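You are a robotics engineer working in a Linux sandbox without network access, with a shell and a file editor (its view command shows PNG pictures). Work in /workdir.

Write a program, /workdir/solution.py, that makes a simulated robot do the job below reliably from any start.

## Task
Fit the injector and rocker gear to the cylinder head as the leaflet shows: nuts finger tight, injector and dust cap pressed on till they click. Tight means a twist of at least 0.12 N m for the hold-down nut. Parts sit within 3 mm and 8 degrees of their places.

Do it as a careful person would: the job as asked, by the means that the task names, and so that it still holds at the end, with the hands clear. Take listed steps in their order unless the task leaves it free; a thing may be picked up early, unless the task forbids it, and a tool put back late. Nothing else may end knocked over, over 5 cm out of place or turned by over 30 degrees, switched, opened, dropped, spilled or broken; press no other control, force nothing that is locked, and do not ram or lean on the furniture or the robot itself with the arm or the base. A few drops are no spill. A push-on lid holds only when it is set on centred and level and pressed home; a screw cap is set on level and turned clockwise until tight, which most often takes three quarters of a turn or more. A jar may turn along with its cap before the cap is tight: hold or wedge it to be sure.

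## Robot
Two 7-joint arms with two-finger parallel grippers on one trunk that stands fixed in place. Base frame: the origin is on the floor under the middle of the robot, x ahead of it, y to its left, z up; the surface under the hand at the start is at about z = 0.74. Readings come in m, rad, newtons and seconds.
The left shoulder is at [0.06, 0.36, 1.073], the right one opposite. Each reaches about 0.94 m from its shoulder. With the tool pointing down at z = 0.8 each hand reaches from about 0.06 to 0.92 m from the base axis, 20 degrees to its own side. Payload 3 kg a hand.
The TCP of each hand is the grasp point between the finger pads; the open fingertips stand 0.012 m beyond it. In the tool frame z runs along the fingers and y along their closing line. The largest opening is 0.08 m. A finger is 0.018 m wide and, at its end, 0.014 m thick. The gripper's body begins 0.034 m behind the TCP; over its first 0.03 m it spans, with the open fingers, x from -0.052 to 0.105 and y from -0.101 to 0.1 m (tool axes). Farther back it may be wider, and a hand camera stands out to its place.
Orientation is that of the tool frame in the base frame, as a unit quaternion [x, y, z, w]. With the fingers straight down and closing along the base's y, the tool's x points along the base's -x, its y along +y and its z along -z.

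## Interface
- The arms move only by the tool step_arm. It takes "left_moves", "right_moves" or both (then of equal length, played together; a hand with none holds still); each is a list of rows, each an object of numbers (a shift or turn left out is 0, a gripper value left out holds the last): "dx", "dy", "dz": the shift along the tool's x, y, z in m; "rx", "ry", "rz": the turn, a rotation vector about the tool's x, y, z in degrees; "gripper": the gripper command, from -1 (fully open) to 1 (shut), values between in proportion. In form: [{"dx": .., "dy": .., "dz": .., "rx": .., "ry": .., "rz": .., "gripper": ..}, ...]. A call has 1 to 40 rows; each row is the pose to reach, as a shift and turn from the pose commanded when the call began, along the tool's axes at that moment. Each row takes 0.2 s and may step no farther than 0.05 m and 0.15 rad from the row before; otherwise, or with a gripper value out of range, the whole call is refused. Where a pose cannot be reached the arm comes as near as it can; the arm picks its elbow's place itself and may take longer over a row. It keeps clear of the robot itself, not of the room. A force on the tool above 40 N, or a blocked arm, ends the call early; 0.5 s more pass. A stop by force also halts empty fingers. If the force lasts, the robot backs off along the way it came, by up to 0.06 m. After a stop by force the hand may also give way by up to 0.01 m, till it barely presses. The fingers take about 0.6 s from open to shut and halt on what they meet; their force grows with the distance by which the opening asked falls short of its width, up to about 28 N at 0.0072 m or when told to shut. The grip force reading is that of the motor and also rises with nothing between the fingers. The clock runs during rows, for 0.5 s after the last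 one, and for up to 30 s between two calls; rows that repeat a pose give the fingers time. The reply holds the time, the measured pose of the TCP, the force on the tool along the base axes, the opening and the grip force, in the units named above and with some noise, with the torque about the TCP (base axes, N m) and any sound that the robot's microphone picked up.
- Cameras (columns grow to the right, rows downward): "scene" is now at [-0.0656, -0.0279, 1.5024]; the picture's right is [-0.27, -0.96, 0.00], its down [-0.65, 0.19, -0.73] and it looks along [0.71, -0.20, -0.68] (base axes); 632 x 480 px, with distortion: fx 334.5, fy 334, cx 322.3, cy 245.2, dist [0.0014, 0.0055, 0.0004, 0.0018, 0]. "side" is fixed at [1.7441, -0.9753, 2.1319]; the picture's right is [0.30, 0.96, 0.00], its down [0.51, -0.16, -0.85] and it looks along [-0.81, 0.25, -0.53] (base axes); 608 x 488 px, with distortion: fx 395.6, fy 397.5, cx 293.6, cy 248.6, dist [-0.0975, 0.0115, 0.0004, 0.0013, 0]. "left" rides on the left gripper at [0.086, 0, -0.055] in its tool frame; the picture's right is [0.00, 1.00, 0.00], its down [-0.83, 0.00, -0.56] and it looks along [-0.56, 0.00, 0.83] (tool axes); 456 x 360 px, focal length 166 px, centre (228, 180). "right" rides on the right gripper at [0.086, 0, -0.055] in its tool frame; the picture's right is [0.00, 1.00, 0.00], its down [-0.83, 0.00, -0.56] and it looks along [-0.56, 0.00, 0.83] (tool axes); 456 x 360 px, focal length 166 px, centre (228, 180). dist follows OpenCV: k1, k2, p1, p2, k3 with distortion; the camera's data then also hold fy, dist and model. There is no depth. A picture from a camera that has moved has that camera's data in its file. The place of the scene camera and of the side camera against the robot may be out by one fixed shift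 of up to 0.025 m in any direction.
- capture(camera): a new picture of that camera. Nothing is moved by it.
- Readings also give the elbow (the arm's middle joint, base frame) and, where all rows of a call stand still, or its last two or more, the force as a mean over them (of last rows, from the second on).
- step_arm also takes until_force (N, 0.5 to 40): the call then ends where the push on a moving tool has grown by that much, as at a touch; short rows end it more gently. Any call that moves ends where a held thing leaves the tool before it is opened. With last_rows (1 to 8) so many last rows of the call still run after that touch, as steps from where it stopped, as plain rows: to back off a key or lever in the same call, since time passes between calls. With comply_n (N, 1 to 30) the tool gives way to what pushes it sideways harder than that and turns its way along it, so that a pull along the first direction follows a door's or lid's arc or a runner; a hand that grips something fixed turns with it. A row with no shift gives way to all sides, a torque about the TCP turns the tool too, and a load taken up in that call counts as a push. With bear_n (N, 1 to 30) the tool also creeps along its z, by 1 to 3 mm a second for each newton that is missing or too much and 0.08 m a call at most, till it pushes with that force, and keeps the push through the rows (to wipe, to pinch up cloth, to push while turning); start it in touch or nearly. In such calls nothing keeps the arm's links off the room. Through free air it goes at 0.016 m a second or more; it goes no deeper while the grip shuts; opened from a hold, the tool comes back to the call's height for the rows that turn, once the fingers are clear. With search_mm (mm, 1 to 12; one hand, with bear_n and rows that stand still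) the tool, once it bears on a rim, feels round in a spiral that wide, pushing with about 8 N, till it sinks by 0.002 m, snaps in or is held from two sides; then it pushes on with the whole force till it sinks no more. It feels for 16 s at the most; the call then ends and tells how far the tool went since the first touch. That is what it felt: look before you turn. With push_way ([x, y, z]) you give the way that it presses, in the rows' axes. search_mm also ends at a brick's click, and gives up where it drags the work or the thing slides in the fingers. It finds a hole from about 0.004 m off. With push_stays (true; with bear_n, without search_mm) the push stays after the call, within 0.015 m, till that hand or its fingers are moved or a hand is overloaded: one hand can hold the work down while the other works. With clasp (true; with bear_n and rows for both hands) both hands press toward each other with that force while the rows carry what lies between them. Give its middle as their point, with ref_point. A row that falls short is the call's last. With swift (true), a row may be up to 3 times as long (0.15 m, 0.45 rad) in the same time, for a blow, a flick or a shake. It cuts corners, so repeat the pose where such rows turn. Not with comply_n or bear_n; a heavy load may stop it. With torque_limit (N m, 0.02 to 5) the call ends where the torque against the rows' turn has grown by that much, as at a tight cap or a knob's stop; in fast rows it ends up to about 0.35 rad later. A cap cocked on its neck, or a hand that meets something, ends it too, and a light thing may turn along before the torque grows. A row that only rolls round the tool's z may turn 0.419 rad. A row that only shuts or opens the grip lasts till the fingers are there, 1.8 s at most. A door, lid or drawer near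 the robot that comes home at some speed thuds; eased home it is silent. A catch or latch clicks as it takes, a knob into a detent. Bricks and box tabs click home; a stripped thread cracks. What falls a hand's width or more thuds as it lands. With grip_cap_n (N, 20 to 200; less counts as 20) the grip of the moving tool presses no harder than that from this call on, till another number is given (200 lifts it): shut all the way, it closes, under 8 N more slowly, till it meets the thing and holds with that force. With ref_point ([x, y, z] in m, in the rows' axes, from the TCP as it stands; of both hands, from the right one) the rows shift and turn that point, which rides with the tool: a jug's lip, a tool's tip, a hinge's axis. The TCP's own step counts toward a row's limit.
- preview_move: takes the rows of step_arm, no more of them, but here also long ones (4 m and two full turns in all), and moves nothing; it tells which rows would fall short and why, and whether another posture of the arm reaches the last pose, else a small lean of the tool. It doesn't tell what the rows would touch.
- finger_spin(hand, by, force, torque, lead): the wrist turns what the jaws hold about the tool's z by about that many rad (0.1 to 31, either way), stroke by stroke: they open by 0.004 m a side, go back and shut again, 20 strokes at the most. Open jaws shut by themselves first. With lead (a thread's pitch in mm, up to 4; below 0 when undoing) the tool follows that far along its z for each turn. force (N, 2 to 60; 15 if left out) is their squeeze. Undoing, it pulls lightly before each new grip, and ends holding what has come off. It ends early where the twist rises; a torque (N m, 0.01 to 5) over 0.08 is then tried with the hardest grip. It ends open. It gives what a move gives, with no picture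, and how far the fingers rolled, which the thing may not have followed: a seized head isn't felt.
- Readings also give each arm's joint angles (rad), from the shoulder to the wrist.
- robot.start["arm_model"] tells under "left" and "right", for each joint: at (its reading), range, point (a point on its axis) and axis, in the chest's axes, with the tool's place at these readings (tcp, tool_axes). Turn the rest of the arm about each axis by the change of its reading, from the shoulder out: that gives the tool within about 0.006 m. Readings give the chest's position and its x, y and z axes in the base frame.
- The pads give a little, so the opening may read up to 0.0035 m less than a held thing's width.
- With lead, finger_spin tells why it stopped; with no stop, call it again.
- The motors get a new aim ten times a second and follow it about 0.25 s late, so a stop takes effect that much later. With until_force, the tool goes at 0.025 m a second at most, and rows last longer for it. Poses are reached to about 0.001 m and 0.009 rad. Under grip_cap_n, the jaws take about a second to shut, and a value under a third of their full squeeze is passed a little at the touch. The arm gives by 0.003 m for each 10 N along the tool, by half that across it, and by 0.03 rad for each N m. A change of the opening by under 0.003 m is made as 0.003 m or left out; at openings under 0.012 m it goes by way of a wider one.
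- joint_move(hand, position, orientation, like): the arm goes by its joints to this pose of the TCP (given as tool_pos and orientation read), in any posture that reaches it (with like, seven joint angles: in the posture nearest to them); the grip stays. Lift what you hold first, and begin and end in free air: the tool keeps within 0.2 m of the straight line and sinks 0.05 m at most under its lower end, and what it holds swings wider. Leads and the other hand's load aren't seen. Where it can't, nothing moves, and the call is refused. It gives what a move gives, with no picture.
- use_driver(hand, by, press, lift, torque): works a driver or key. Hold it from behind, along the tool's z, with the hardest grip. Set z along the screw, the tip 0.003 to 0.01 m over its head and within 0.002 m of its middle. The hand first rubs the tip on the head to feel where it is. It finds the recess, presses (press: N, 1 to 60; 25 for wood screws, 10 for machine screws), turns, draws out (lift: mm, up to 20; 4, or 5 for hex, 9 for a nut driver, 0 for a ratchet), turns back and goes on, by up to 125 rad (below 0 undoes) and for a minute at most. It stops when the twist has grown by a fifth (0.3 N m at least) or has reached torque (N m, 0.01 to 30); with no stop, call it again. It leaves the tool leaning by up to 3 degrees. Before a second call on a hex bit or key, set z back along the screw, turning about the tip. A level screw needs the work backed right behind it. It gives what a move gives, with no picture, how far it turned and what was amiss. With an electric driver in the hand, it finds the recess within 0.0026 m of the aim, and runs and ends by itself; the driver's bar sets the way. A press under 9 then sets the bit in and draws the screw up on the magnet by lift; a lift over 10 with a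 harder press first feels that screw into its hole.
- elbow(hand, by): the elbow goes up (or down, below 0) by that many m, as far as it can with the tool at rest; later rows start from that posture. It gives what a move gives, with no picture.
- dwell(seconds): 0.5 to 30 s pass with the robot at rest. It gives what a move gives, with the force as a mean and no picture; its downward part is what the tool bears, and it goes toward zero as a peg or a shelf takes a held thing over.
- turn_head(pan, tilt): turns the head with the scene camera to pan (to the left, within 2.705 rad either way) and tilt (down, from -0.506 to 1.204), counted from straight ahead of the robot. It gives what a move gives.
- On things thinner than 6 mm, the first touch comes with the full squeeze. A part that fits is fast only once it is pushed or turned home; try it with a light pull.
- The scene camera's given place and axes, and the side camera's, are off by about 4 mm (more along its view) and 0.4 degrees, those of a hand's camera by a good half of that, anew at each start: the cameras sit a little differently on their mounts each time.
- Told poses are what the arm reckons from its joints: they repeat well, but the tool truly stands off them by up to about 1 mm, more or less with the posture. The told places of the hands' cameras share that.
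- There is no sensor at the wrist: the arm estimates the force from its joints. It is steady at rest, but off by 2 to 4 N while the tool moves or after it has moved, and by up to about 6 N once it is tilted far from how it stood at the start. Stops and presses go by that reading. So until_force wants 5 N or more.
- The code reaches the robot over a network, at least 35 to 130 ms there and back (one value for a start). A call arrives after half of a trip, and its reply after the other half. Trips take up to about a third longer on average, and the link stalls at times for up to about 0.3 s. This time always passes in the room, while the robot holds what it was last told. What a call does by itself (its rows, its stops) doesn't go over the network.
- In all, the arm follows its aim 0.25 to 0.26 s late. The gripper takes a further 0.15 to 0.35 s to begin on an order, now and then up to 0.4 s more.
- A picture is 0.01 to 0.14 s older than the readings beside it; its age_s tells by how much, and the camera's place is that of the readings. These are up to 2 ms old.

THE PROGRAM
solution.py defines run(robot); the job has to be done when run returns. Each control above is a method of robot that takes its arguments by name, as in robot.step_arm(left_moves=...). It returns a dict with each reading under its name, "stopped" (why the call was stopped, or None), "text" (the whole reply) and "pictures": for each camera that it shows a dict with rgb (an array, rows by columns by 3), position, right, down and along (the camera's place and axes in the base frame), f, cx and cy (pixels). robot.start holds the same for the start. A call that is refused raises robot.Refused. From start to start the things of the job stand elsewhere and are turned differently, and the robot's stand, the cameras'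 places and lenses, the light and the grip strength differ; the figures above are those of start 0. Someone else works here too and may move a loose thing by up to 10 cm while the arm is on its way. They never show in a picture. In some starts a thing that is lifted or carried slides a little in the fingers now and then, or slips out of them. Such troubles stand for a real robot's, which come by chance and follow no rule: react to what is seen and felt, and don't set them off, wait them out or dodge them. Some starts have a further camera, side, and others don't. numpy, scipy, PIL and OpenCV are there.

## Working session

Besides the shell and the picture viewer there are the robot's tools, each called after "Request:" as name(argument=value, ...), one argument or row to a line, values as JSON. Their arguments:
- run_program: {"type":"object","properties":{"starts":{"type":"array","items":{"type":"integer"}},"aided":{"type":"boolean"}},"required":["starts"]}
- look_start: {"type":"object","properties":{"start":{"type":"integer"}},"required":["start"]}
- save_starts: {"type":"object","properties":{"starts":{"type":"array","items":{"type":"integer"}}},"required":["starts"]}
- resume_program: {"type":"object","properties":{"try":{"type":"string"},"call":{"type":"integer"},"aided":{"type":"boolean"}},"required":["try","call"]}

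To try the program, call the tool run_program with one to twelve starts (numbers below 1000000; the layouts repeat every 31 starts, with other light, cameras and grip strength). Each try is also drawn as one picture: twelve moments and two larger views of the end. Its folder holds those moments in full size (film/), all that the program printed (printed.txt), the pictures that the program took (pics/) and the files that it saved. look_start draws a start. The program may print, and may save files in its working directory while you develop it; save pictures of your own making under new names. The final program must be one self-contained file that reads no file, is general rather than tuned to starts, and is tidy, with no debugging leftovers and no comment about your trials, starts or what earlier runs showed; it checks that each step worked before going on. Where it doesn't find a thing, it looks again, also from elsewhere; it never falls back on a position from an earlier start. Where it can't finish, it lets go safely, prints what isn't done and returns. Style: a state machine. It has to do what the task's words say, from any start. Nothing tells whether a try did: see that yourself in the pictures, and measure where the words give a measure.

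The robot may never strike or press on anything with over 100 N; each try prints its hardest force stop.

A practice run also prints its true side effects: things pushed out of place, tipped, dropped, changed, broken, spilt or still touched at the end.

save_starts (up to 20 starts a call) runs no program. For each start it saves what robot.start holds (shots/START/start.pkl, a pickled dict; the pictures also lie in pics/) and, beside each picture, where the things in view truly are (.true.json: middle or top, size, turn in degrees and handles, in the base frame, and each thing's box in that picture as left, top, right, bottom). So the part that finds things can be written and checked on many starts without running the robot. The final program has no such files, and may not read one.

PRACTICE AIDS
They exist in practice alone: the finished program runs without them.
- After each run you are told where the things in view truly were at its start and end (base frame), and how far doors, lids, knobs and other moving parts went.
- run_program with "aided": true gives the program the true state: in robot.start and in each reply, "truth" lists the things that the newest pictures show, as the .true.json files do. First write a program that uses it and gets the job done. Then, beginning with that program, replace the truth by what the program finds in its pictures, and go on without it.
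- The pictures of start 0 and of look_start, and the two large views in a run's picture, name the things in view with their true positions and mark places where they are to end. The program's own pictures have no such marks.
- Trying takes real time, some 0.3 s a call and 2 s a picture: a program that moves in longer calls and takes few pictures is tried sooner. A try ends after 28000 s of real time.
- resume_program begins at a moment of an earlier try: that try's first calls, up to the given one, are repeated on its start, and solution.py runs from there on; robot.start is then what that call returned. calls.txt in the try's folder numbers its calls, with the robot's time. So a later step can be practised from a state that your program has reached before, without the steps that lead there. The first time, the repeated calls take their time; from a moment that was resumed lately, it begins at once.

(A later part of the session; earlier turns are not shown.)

View /workdir/view/a.png

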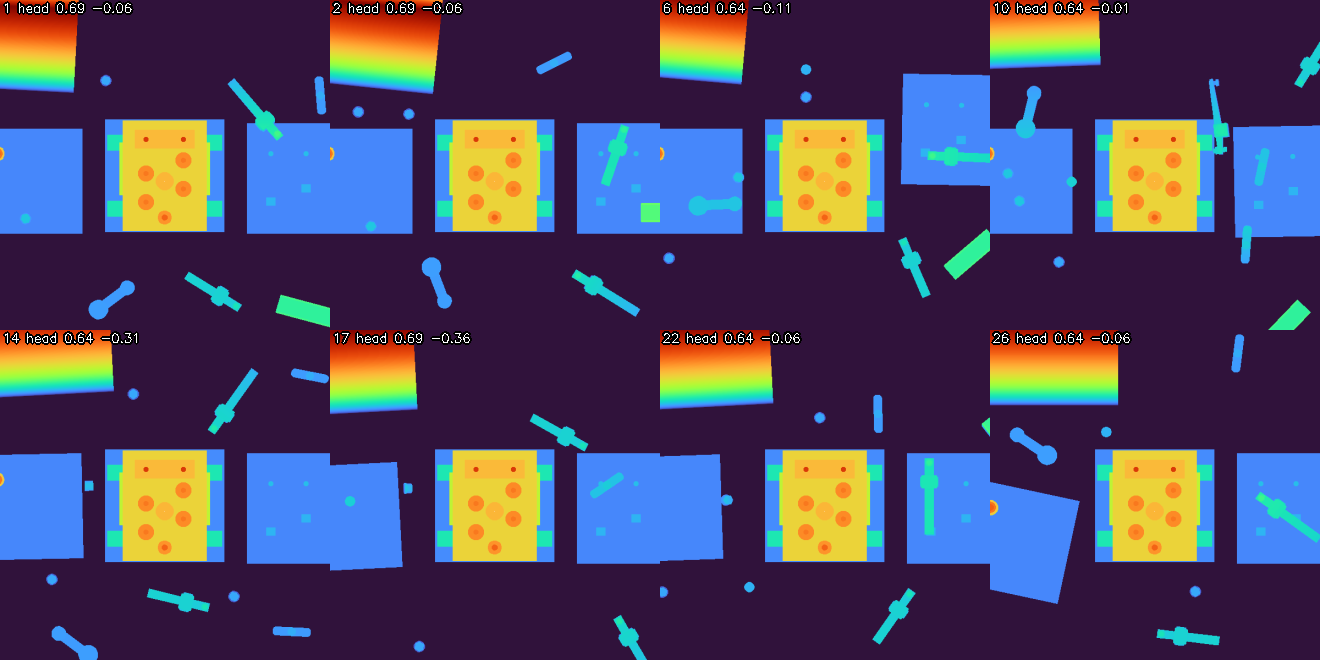

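```bash
cd /workdir; ls; wc -l src/*.py; cat build.sh; cat src/00_head.py src/10_geometry.py
```

```text
build.sh
dev
pics
runs
shots
solution.py
src
start0
view
   10 src/00_head.py
  251 src/10_geometry.py
  136 src/20_parts.py
  202 src/30_vision.py
  109 src/35_atlas.py
  142 src/37_locate.py
  181 src/40_arm.py
  262 src/50_plan.py
   74 src/55_bench.py
  340 src/60_job.py
 1707 total
#!/bin/bash
# usage: build.sh [dev files...]  -> solution.py
cd /workdir; cat src/*.py "$@" > solution.py; python3 -c "import ast;ast.parse(open('solution.py').read())" && wc -l solution.py
"""Fits the injector and the rocker gear to the cylinder head, in the order of the leaflet."""
import copy
import functools
import itertools

import cv2
import numpy as np
from scipy.optimize import linprog
from scipy.spatial.transform import Rotation


# ---------------------------------------------------------------- rigid motions

MM = 0.001
DEG = np.pi / 180
UP = np.array([0.0, 0.0, 1.0])


def pose(position=(0, 0, 0), turn=(0, 0, 0)):
    """A 4 x 4 pose from a position and a rotation vector or matrix."""
    result = np.eye(4)
    result[:3, :3] = turn if np.ndim(turn) == 2 else cv2.Rodrigues(np.array(turn, float))[0]
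    result[:3, 3] = position
    return result


def shift(x=0.0, y=0.0, z=0.0):
    return pose((x, y, z))


def spin(x=0.0, y=0.0, z=0.0):
    return pose(turn=(x, y, z))


def inverse(frame):
    return pose(-frame[:3, :3].T @ frame[:3, 3], frame[:3, :3].T)


def carry(frame, points):
    return np.asarray(points) @ frame[:3, :3].T + frame[:3, 3]


def turn_of(frame):
    return Rotation.from_matrix(frame[:3, :3]).as_rotvec()


def yaw_of(frame):
    return np.arctan2(frame[1, 0] - frame[0, 1], frame[0, 0] + frame[1, 1])


def lean_of(frame):
    return np.arccos(np.clip(frame[2, 2], -1, 1))


def nudged(frame, step):
    """The frame shifted by step[:3] and turned about its own origin by step[3:], in outer axes."""
    return pose(frame[:3, 3] + step[:3], spin(*step[3:6])[:3, :3] @ frame[:3, :3])


def swing(start, end):
    """The shortest rotation vector that takes one unit vector to another."""
    axis = np.cross(start, end)
    size = np.linalg.norm(axis)
    if size < 1e-9:
        return np.zeros(3) if np.dot(start, end) > 0 else np.array([np.pi, 0, 0])
    return axis / size * np.arctan2(size, np.dot(start, end))


def wrap(angle, period=2 * np.pi):
    return (angle + period / 2) % period - period / 2


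def unit(vectors):
    return vectors / np.maximum(np.linalg.norm(vectors, axis=-1, keepdims=True), 1e-12)


def raised(frame, height):
    return shift(z=height) @ frame


def withdrawn(tool, distance):
    """The tool drawn back as steeply as what lies between its fingers allows."""
    return shift(*distance * unit(UP - tool[:3, 1] * tool[2, 1])) @ tool


def gap(first, second):
    """The distance between the origins of two poses."""
    return np.linalg.norm(first[:3, 3] - second[:3, 3])


def is_near(first, second, distance, angle):
    return gap(first, second) < distance and np.linalg.norm(turn_of(inverse(first) @ second)) < angle


# ---------------------------------------------------------------- shapes

ALONG_Y = spin(x=np.pi / 2)
ALONG_X = pose(turn=np.array([[0.0, 0, 1], [1, 0, 0], [0, 1, 0]]))


def circle(radius, x=0.0, y=0.0, corners=32):
    angles = np.arange(corners) * 2 * np.pi / corners
    return np.c_[x + radius * np.cos(angles), y + radius * np.sin(angles)]


def oblong(x0, x1, y0, y1, radius=0.0):
    if not radius:
        return np.array([(x0, y0), (x1, y0), (x1, y1), (x0, y1)], float)
    centres = [(x1 - radius, y1 - radius), (x0 + radius, y1 - radius),
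               (x0 + radius, y0 + radius), (x1 - radius, y0 + radius)]
    angles = np.linspace(0, np.pi / 2, 6)
    return np.array([(x + radius * np.cos(a + k * np.pi / 2), y + radius * np.sin(a + k * np.pi / 2))
                     for k, (x, y) in enumerate(centres) for a in angles])


class Solid:
    """A convex prism, given in millimetres by its anticlockwise outline and two heights."""

    def __init__(self, outline, z0, z1, place=np.eye(4)):
        outline = np.asarray(outline, float)
        count = len(outline)
        sides = unit(np.roll(outline, -1, 0) - outline)
        self.low = carry(place, np.c_[outline, np.full(count, z0)]) * MM
        self.high = carry(place, np.c_[outline, np.full(count, z1)]) * MM
        self.axis = place[:3, 2]
        self.sides = np.c_[sides[:, 1], -sides[:, 0], np.zeros(count)] @ place[:3, :3].T
        self.normals = np.vstack([self.sides, self.axis, -self.axis])
        self.offsets = (self.normals * np.vstack([self.low, self.high[:1], self.low[:1]])).sum(1)
        self.corners = np.vstack([self.low, self.high])
        self.centre = self.corners.mean(0)
        self.radius = np.linalg.norm(self.corners - self.centre, axis=1).max()

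    def distance(self, points):
        """A lower bound of the distance to the solid; below zero inside it."""
        return (points @ self.normals.T - self.offsets).max(1)

    def hides(self, eye, points, skin):
        """Which points lie behind the solid, grown by skin, as seen from the eye."""
        rays = points - eye
        hidden = np.zeros(len(points), bool)
        off_axis = np.linalg.norm(np.cross(unit(rays), self.centre - eye), axis=1)
        near = np.flatnonzero(off_axis < self.radius + 2 * abs(skin))
        if len(near):
            rate = rays[near] @ self.normals.T
            rate[np.abs(rate) < 1e-12] = 1e-12
            crossing = (self.offsets + skin - self.normals @ eye) / rate
            enter = np.where(rate < 0, crossing, 0).max(1)
            leave = np.where(rate > 0, crossing, 1).min(1)
            hidden[near] = np.maximum(enter, 0) < np.minimum(leave, 1)
        return hidden

    def top(self, places):
        """The height of the upper surface over each of the places (x, y)."""
        upward = self.normals[:, 2] > 0.02
        normals = self.normals[upward]
        heights = (self.offsets[upward] - places @ normals[:, :2].T) / normals[:, 2]
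        return np.clip(heights.min(-1), self.corners[:, 2].min(), self.corners[:, 2].max())

    def moved(self, frame):
        twin = copy.copy(self)
        twin.corners, twin.normals = carry(frame, self.corners), self.normals @ frame[:3, :3].T
        twin.offsets = self.offsets + twin.normals @ frame[:3, 3]
        return twin

    def skin(self, spacing):
        """Points all over the surface."""
        def steps(length):
            return np.linspace(0, 1, int(np.linalg.norm(length, axis=-1).max() / spacing) + 2)[:, None]
        ring = np.vstack([a + steps(b - a)[:-1] * (b - a) for a, b in zip(self.low, np.roll(self.low, -1, 0))])
        rise, spokes = self.high[0] - self.low[0], ring - self.low.mean(0)
        walls = (ring + steps(rise)[:, None] * rise).reshape(-1, 3)
        floor = (ring - steps(spokes)[1:, None] * spokes).reshape(-1, 3)
        points = np.vstack([walls, floor, floor + rise])
        return points[np.unique(np.round(points / spacing * 1.5), axis=0, return_index=True)[1]]

    def edges(self):
        """Each edge as its two ends and the normals of the two faces that meet there."""
        count = len(self.low)
        for k in range(count):
            after = (k + 1) % count
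            yield self.low[k], self.low[after], self.sides[k], -self.axis
            yield self.high[k], self.high[after], self.sides[k], self.axis
            yield self.low[k], self.high[k], self.sides[k - 1], self.sides[k]


def box(x0, x1, y0, y1, z0, z1, radius=0.0):
    return Solid(oblong(x0, x1, y0, y1, radius), z0, z1)


def rod(diameter, z0, z1, x=0.0, y=0.0, place=np.eye(4), corners=32):
    return Solid(circle(diameter / 2, x, y, corners), z0, z1, place)


def rim(diameter, z, x=0.0, y=0.0, facing=1.0):
    """The edges of a round hole in a level face."""
    ring = np.c_[circle(diameter / 2, x, y, 24), np.full(24, z)] * MM
    return [(ring[k - 1], ring[k], facing * UP, facing * UP) for k in range(24)]


class Shape:
    """A rigid body: its solids, and points strewn along the edges that a camera can see.

    Hulls are solids whose edges do not show, and guards are room that the hands keep out of."""

    def __init__(self, solids, rims=(), hulls=(), spacing=1.5 * MM, guards=()):
        self.solids, self.guards = list(solids) + list(hulls), list(guards)
        self.holes = [np.array([edge[0] for edge in edges]) for edges in rims]
        edges = [edge for solid in solids for edge in solid.edges()] + [e for r in rims for e in r]
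        start, end, first, second = (np.array(column) for column in zip(*edges))
        lengths = np.linalg.norm(end - start, axis=1)
        counts = self.share_out(lengths, spacing)
        which = np.repeat(np.arange(len(edges)), counts)
        along = np.concatenate([(np.arange(n) + 0.5) / n for n in counts])
        points = start[which] + (end - start)[which] * along[:, None]
        first, second = first[which], second[which]
        keep = self.exposed(points, first, second)
        self.points, self.first, self.second = points[keep], first[keep], second[keep]
        self.tangents = unit(end - start)[which][keep]
        self.lengths = (lengths / counts)[which][keep]
        bend = (self.first * self.second).sum(1)
        self.sharp = (bend < 0.9) | (bend > 1 - 1e-9)
        self.corners = np.vstack([solid.corners for solid in solids])
        self.middle = (self.corners.min(0) + self.corners.max(0)) / 2

    @staticmethod
    def share_out(lengths, spacing):
        return np.maximum(np.round(lengths / spacing), 1).astype(int)

    def exposed(self, points, first, second):
        """Drops points that are buried in a solid or lie where two faces run on flush."""
        def inside(direction):
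            return self.distance(points + 0.2 * MM * direction) < -0.02 * MM
        crease = np.abs((first * second).sum(1)) < 0.9
        one, other, both = inside(first - second), inside(second - first), inside(first + second)
        return ~np.where(crease, (one & other) | ((one | other) & ~both), both)

    def skin(self, spacing):
        """Points all over the surface, but for the mouths of the holes."""
        points = np.vstack([solid.skin(spacing) for solid in self.solids])
        for ring in self.holes:
            points = points[np.linalg.norm(points - ring.mean(0), axis=1) > np.ptp(ring[:, 0]) / 2 + 0.5 * MM]
        return points

    def distance(self, points):
        return np.min([solid.distance(points) for solid in self.solids], axis=0)

    def hides(self, eye, points, skin):
        hidden = np.zeros(len(points), bool)
        for solid in self.solids:
            hidden[~hidden] = solid.hides(eye, points[~hidden], skin)
        return hidden

    def seen_from(self, eye):
        """The indices of the edge points that show, and which of them are on an outline."""
        to_eye = unit(eye - self.points)
        one, other = (to_eye * self.first).sum(1), (to_eye * self.second).sum(1)
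        outline = one * other < 0
        shown = np.flatnonzero(outline | (self.sharp & (one > 0.05) & (other > 0.05)))
        shown = shown[~self.hides(eye, self.points[shown], -0.25 * MM)]
        return shown, outline[shown]
```

```bash
cd /workdir; cat src/20_parts.py src/30_vision.py
```

```text
# ---------------------------------------------------------------- the work

TABLE = 0.74
BOARD = 8 * MM
DOWN = spin(y=np.pi)
VALVES = ((14, 34), (-38, 34), (38, -34), (-14, -34))


def head_shape():
    """The cylinder head; its origin is on the table under the injector bore."""
    solids = [box(-90, 110, -76, 76, 94, 104.2, 17.8), box(-92, 112, -108, 108, 0, 8.5),
              rod(32, 102, 124), box(60, 93, -54, 54, 102, 121),
              rod(24.3, 102, 142.3, -66), rod(9.5, 142.3, 169, -66)]
    hulls = [box(-89, 109, -75, 75, 8, 94, 18)]
    for y in (34, -34):
        solids.append(rod(8.9, 121, 200, 76, y))
    for x, y in VALVES:
        solids += [rod(28.5, 144.7, 147.7, x, y), rod(7.2, 147.7, 157.5, x, y)]
        hulls.append(rod(28, 102, 144.7, x, y, corners=12))
    rims = [rim(18.6, 124), rim(14.5, 104.2, -70, 56), rim(14.5, 104.2, -70, -56)]
    guards = [box(-90, 110, -76, 76, 0, 104), box(-25, 70, -82, 82, 0, 80),
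              box(-64, -36, -104, 104, 0, 32), box(56, 84, -104, 104, 0, 32)]
    return Shape(solids, rims, hulls, 2.5 * MM, guards)


def rocker_shape(length):
    arm = [(-length - 7, 17.1), (-10, 10.7), (-10, 22), (-length - 1, 23.4), (-length - 7, 21.7)]
    tail = [(10, 10.7), (42, 14.8), (42, 20.6), (10, 22)]
    return Shape([box(-11.6, 11.6, -14, 14, 0, 23, 2), rod(17, -16.2, 16.2, 0, 12.4, ALONG_Y),
                  Solid(arm, -7.5, 7.5, ALONG_Y), Solid(tail, -7.5, 7.5, ALONG_Y),
                  rod(8, 6, 30, 35), rod(12.6, 20.6, 26.4, 35), rod(12, 7.5, 11.5, -length)],
                 [rim(10.6, 23), rim(10.6, 0, facing=-1)], [rod(7, 11.5, 18, -length, corners=8)])


def board_shape(half_x, half_y, *solids):
    return Shape([box(-half_x, half_x, -half_y, half_y, 0, 8), *solids], spacing=4 * MM)


class Pinch:
    """A way to hold a part: the point between the pads, the jaws' heading and the part's width.

    A pinch that is not firm serves only to move the part to a better place."""

    def __init__(self, x, z, width, heading=0.0, cost=0.0, firm=True):
        self.frame = shift(x * MM, 0, z * MM) @ spin(z=heading * DEG)
        self.width, self.cost, self.firm = width * MM, cost, firm


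def rocker_pinches(*along_arm):
    return [Pinch(0, 10, 32.4)] + [Pinch(x, 15, 15, cost=0.5 + abs(x) / 25) for x in (25, *along_arm)]


class Kind:
    """A sort of part. It looks the same after a turn by period; a period of 0 means round."""

    def __init__(self, name, shape, period, pinches, rolls=(0, 90, -90, 180)):
        self.name, self.shape, self.period, self.pinches = name, shape, period, pinches
        self.rolls = np.array(rolls) * DEG
        self.turns = np.array([spin(z=turn) for turn in np.arange(0, 2 * np.pi - 1e-6, period or 15 * DEG)])
        self.skin = shape.skin(4 * MM)
        self.centre = np.average([solid.centre for solid in shape.solids], 0,
                                 [np.ptp(solid.corners, axis=0).prod() for solid in shape.solids])
        self.size = np.ptp(shape.corners, axis=0)
        self.is_small = self.size.max() < 0.03
        self.reaches = (3, 2) if self.is_small else (6, 4, 3, 2)


class Part:
    """A loose part and where it was last seen."""

    def __init__(self, kind, frame):
        self.kind, self.frame = kind, frame

    @property
    def middle(self):
        return carry(self.frame, self.kind.shape.middle)


HEAD = head_shape()
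TUBE = Shape([rod(27, 8, 96)])
INJECTOR_BOARD = board_shape(95, 100)
ROCKER_BOARD = board_shape(100, 115, box(-49, -35, 64, 80, 8, 15.5), box(-25, -11, 0, 16, 8, 15.5),
                           rod(8, 8, 18, 45, 72), rod(8, 8, 18, 45, 8))
BOARDS = (INJECTOR_BOARD, ROCKER_BOARD)
LEAFLET = Shape([Solid([(0, 0), (193, 0), (152, 265), (149, 265)], -210, 210, ALONG_Y)], spacing=6 * MM)
INJECTOR = Kind("injector", Shape([rod(7, 0, 15), rod(18, 15, 84.9), rod(26, 84.9, 102.3),
                                   rod(19.3, 102.3, 146), rod(11.8, 146, 158)]),
                0, [Pinch(0, 125, 19.2)])
CLAMP = Kind("clamp", Shape([rod(34.8, 0, 11.3), rod(25.8, 0, 11.3, -66), box(-56, -12, -8.5, 8.5, 0.5, 10.5)],
                            [rim(d, z, x, facing=side) for d, x in ((21, 0), (11, -66))
                             for z, side in ((11.3, 1), (0, -1))]),
             2 * np.pi, [Pinch(-35, 7, 17)] + [Pinch(x, 7, width, heading, 2) for x, width in ((0, 34.8), (-66, 25.8))
                                               for heading in (0, 45, 90, 135)], rolls=(0,))
NUT = Kind("nut", Shape([rod(19.4, 0, 2.7), rod(17.3, 2.7, 12.6, corners=6)],
                        [rim(10.2, 12.6), rim(10.2, 0, facing=-1)], spacing=MM),
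           np.pi / 3, [Pinch(0, 7.5, 15), Pinch(0, 4, 19.4, cost=2, firm=False)])
BRIDGE = Kind("bridge", Shape([box(-34, 34, -7.5, 7.5, 0, 11.2, 5.5), rod(14, 11.2, 14.2)],
                              [rim(8.5, 0, x, facing=-1) for x in (26, -26)]),
              np.pi, [Pinch(x, 7, 15, cost=abs(x) / 25) for x in (0, 10, -10, 20, -20)] + [Pinch(0, 7, 68, 90, 3)])
PEDESTAL = Kind("pedestal", Shape([box(-51.3, 51.3, -16.1, 16.1, 0, 38.5), box(-50.2, 50.2, 14.3, 16.5, 38.5, 42.9),
                                   box(-50.2, 50.2, -16.5, -14.3, 38.5, 42.9)],
                                  [rim(10.9, z, x, facing=side) for x in (33.8, -33.8)
                                   for z, side in ((38.5, 1), (0, -1))]),
                np.pi, [Pinch(x, 34, 33, cost=abs(x) / 8) for x in (0, 10, -10, 18, -18)])
LONG_ROCKER = Kind("long rocker", rocker_shape(88), 2 * np.pi, rocker_pinches(-25, -50, -75))
SHORT_ROCKER = Kind("short rocker", rocker_shape(64), 2 * np.pi, rocker_pinches(-25, -50))
CAP = Kind("dust cap", Shape([rod(17.5, 0, 14.5)], [rim(12, 0, facing=-1)], spacing=MM),
           0, [Pinch(0, 7.5, 17.5)])


class Step:
    """One picture of the leaflet: a part, its seat on the head and how it is made fast.

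    The part meets its counterpart at entry above the seat, and the hand lowers it freely to rest above it."""

    def __init__(self, name, kind, seat, entry, rest=0.0, finish=None, heading=0.0):
        self.name, self.kind, self.finish = name, kind, finish
        self.seat = shift(*np.array(seat) * MM) @ spin(z=heading)
        self.entry, self.rest = entry * MM, rest * MM


STEPS = (
    Step("injector", INJECTOR, (0, 0, 40), 84, 2, "press"),
    Step("clamp", CLAMP, (0, 0, 142), 56, 4),
    Step("clamp nut", NUT, (-66, 0, 154), 15, 8.5, "tighten"),
    Step("left bridge", BRIDGE, (-12, 34, 153), 5),
    Step("right bridge", BRIDGE, (12, -34, 153), 5),
    Step("pedestal", PEDESTAL, (76, 0, 121.5), 79, 6, heading=np.pi / 2),
    Step("long rocker", LONG_ROCKER, (76, 34, 160.5), 40),
    Step("short rocker", SHORT_ROCKER, (76, -34, 160.5), 40),
    Step("left rocker nut", NUT, (76, 34, 184), 16, 8.5, "tighten"),
    Step("right rocker nut", NUT, (76, -34, 184), 16, 8.5, "tighten"),
    Step("dust cap", CAP, (0, 0, 186), 12, 2, "press"),
)

# ---------------------------------------------------------------- pictures and edge fitting

CAMERA_PITCH = 34.18 * DEG
CAMERA_MOUNT = pose((0.0857, 0, -0.0547), np.array([
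    [0, -np.cos(CAMERA_PITCH), -np.sin(CAMERA_PITCH)],
    [1, 0, 0],
    [0, -np.sin(CAMERA_PITCH), np.cos(CAMERA_PITCH)]]))
LAST_FREE_ROW = 306


def finger_solids(opening):
    """The two fingers in the tool frame."""
    solids = []
    for side in (1, -1):
        inner = opening / MM / 2
        for outline in ([(0, -6.5), (15, -6.5), (13, 12), (0, 12)],
                        [(6, -6), (15, -42), (28, -42), (28, -26), (15, 0)]):
            outline = np.array(outline, float) + (inner, 0)
            solids.append(Solid((outline * (side, 1))[::side], -9.5, 9.5, ALONG_X))
    return solids


class View:
    """One picture of a hand camera, with the pose that the tool had."""

    def __init__(self, picture, opening, mount):
        axes = Rotation.from_matrix(np.array([picture[k] for k in ("right", "down", "along")]).T)
        self.tool = pose(picture["position"], axes.as_matrix()) @ inverse(CAMERA_MOUNT)
        self.mount = mount
        self.rgb = np.asarray(picture["rgb"], np.float32)
        self.smooth = cv2.GaussianBlur(self.rgb, (0, 0), 0.6)
        self.focal = picture["f"]
        self.centre = np.array([picture["cx"], picture["cy"]]) - 0.5
        self.fingers = finger_solids(opening)

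    @property
    def camera(self):
        return self.tool @ self.mount

    def pixels(self, points):
        """Where points, given in the camera's frame, fall in the picture."""
        return points[..., :2] / np.maximum(points[..., 2:], 1e-3) * self.focal + self.centre

    def project(self, points):
        return self.pixels(carry(inverse(self.camera), points))

    def rays(self, pixels):
        flat = (np.atleast_2d(pixels) - self.centre) / self.focal
        return unit(np.c_[flat, np.ones(len(flat))] @ self.camera[:3, :3].T)

    def on_level(self, pixels, height):
        rays, eye = self.rays(pixels), self.camera[:3, 3]
        return eye + rays * ((height - eye[2]) / np.minimum(rays[:, 2], -1e-3))[:, None]

    def sample(self, pixels, image=None):
        pixels = np.asarray(pixels, np.float32)
        flat = pixels.reshape(len(pixels), -1, 2)
        image = self.smooth if image is None else image
        values = cv2.remap(image, flat, None, cv2.INTER_LINEAR, borderMode=cv2.BORDER_REPLICATE)
        return values.reshape(pixels.shape[:-1] + image.shape[2:])

    def free_pixels(self, bodies=()):
        """Marks the pixels that show neither the hand nor one of the bodies."""
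        free = np.zeros(self.rgb.shape[:2], np.uint8)
        free[1:LAST_FREE_ROW, 1:-1] = 1
        corners = [carry(self.tool, finger.corners) for finger in self.fingers]
        corners += [carry(frame, solid.corners) for shape, frame in bodies for solid in shape.solids]
        for points in corners:
            local = carry(inverse(self.camera), points)
            if local[:, 2].max() > 0.02:
                outline = np.clip(self.pixels(local), -20000, 20000).round().astype(np.int32)
                cv2.fillConvexPoly(free, cv2.convexHull(outline), 0)
        return cv2.erode(free, np.ones((5, 5)))

    def shows(self, points, others=(), skin=1.0 * MM):
        """Which points are in the picture, behind neither the fingers nor the other bodies."""
        local = carry(inverse(self.camera), points)
        pixels = self.pixels(local)
        free = ((local[:, 2] > 0.02) & (pixels > 4).all(1)
                & (pixels < (self.rgb.shape[1] - 5, LAST_FREE_ROW)).all(1))
        in_tool = carry(inverse(self.tool), points)
        for finger in self.fingers:
            free[free] = ~finger.hides(self.mount[:3, 3], in_tool[free], skin)
        for shape, frame in others:
            back = inverse(frame)
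            free[free] = ~shape.hides(carry(back, self.camera[:3, 3]), carry(back, points[free]), skin / 2)
        return free


class Edges:
    """The model's visible edge points in one view, each matched to a step in the picture."""

    def __init__(self, view, shape, frame, reach, others=()):
        shown, outline = shape.seen_from(carry(inverse(frame), view.camera[:3, 3]))
        free = view.shows(carry(frame, shape.points[shown]), others)
        self.view, self.index, self.outline = view, shown[free], outline[free]
        self.points = shape.points[self.index]
        self.count = len(self.index)
        if not self.count:
            return
        to_camera = inverse(view.camera) @ frame
        self.at = view.pixels(carry(to_camera, self.points))
        run = view.pixels(carry(to_camera, self.points + 1e-4 * shape.tangents[self.index])) - self.at
        self.size = np.minimum(np.linalg.norm(run, axis=1) * shape.lengths[self.index] / 1e-4, 3.0)
        self.normal = unit(run)[:, ::-1] * (1, -1)
        self.search(unit(run), reach)

    def search(self, tangent, reach):
        offsets = np.arange(-reach - 1.5, reach + 1.6, 0.5)
        line = self.at[:, None] + offsets[:, None] * self.normal[:, None]
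        profile = sum(self.view.sample(line + k * tangent[:, None]) for k in (-0.8, 0, 0.8)) / 3
        level = (profile[:, 2:] + profile[:, :-2]).mean(2) / 2
        steps = np.linalg.norm(profile[:, 2:] - profile[:, :-2], axis=2) / np.sqrt((level + 30) / 130)
        middle, offsets = steps[:, 1:-1], offsets[2:-2]
        peaks = (middle >= steps[:, :-2]) & (middle > steps[:, 2:])
        merit = np.where(peaks, middle / (middle + 25), 0) * np.exp(-0.5 * (offsets / (0.7 * reach)) ** 2)
        best, rows = merit.argmax(1), np.arange(self.count)
        before, peak, after = (steps[rows, best + k] for k in range(3))
        self.offset = offsets[best] + 0.25 * (after - before) / np.maximum(2 * peak - before - after, 1e-6)
        self.strength = np.where(peaks[rows, best], peak ** 2 / (peak ** 2 + 12.0 ** 2), 0)
        self.offset = np.where(self.strength > 0, self.offset, 0)
        self.found = self.at + self.offset[:, None] * self.normal

    def misses(self, to_camera):
        return ((self.view.pixels(carry(to_camera, self.points)) - self.found) * self.normal).sum(1)

    def slopes(self, to_camera, pivot):
        """How the misses grow as the body moves in a frame that is given in the camera's."""
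        points = carry(to_camera, self.points)
        depthwise = -(self.normal * points[:, :2]).sum(1) / points[:, 2]
        push = np.c_[self.normal, depthwise] * (self.view.focal / points[:, 2:]) @ pivot[:3, :3]
        return np.c_[push, np.cross(carry(inverse(pivot), points), push)]

    def weights(self, misses, scale):
        return self.size * self.strength / (1 + (misses / scale) ** 2) ** 2


class Fit:
    """Moves a shape until its edges lie on those in the pictures.

    The spread tells how far it may shift and turn in the pivot's axes. With mount_spread, the
    mount of the camera that took the views is fitted as well."""

    def __init__(self, shape, frame, views, spread, reaches, others=(), pivot=None, mount_spread=None):
        self.shape, self.views, self.others = shape, views, tuple(others)
        self.pivot = pose(carry(frame, shape.middle)) if pivot is None else pivot
        self.start, self.motion = inverse(self.pivot) @ frame, np.eye(4)
        self.spread = np.r_[spread, () if mount_spread is None else mount_spread]
        for reach in reaches:
            self.matches = self.match(reach)
            for _ in range(3):
                self.improve(max(0.7, reach / 2.5))

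    @property
    def frame(self):
        return self.pivot @ self.motion @ self.start

    def match(self, reach):
        matches = [Edges(view, self.shape, self.frame, reach, self.others) for view in self.views]
        return [edges for edges in matches if edges.count]

    def improve(self, scale):
        with_mount = len(self.spread) > 6
        state = np.r_[self.motion[:3, 3], turn_of(self.motion)]
        if with_mount:
            mount = self.views[0].mount
            state = np.r_[state, mount[:3, 3] - CAMERA_MOUNT[:3, 3], turn_of(mount @ inverse(CAMERA_MOUNT))]
        firmness, pull = np.diag(self.spread ** -2.0), state / self.spread ** 2
        for edges in self.matches:
            back = inverse(edges.view.camera)
            to_camera = back @ self.frame
            misses = edges.misses(to_camera)
            slopes = edges.slopes(to_camera, back @ self.pivot @ pose(self.motion[:3, 3]))
            if with_mount:
                slopes = np.c_[slopes, -edges.slopes(to_camera, pose(turn=mount[:3, :3].T))]
            weights = 0.5 * edges.weights(misses, scale)
            firmness += slopes.T @ (slopes * weights[:, None])
            pull += slopes.T @ (weights * misses)
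        step = -np.linalg.solve(firmness, pull)
        self.motion = nudged(self.motion, step[:6])
        if with_mount:
            mount[:] = nudged(mount, step[6:])

    def tallies(self):
        """For each view, the length of the edges that should show and of those that do."""
        tallies = []
        for edges in self.match(1.5):
            size = edges.size * np.where(edges.outline, 1.0, 0.7)
            tallies.append((size.sum(), (size * edges.strength * np.exp(-(edges.offset / 0.9) ** 2)).sum()))
        return np.array(tallies).reshape(-1, 2)

    @property
    def support(self):
        expected, found = self.tallies.sum(0)
        return found / (expected + 10)

    @property
    def merit(self):
        """The length of the edges that show, less a share of all those that should."""
        return self.tallies.sum(0) @ (-0.3, 1)
```

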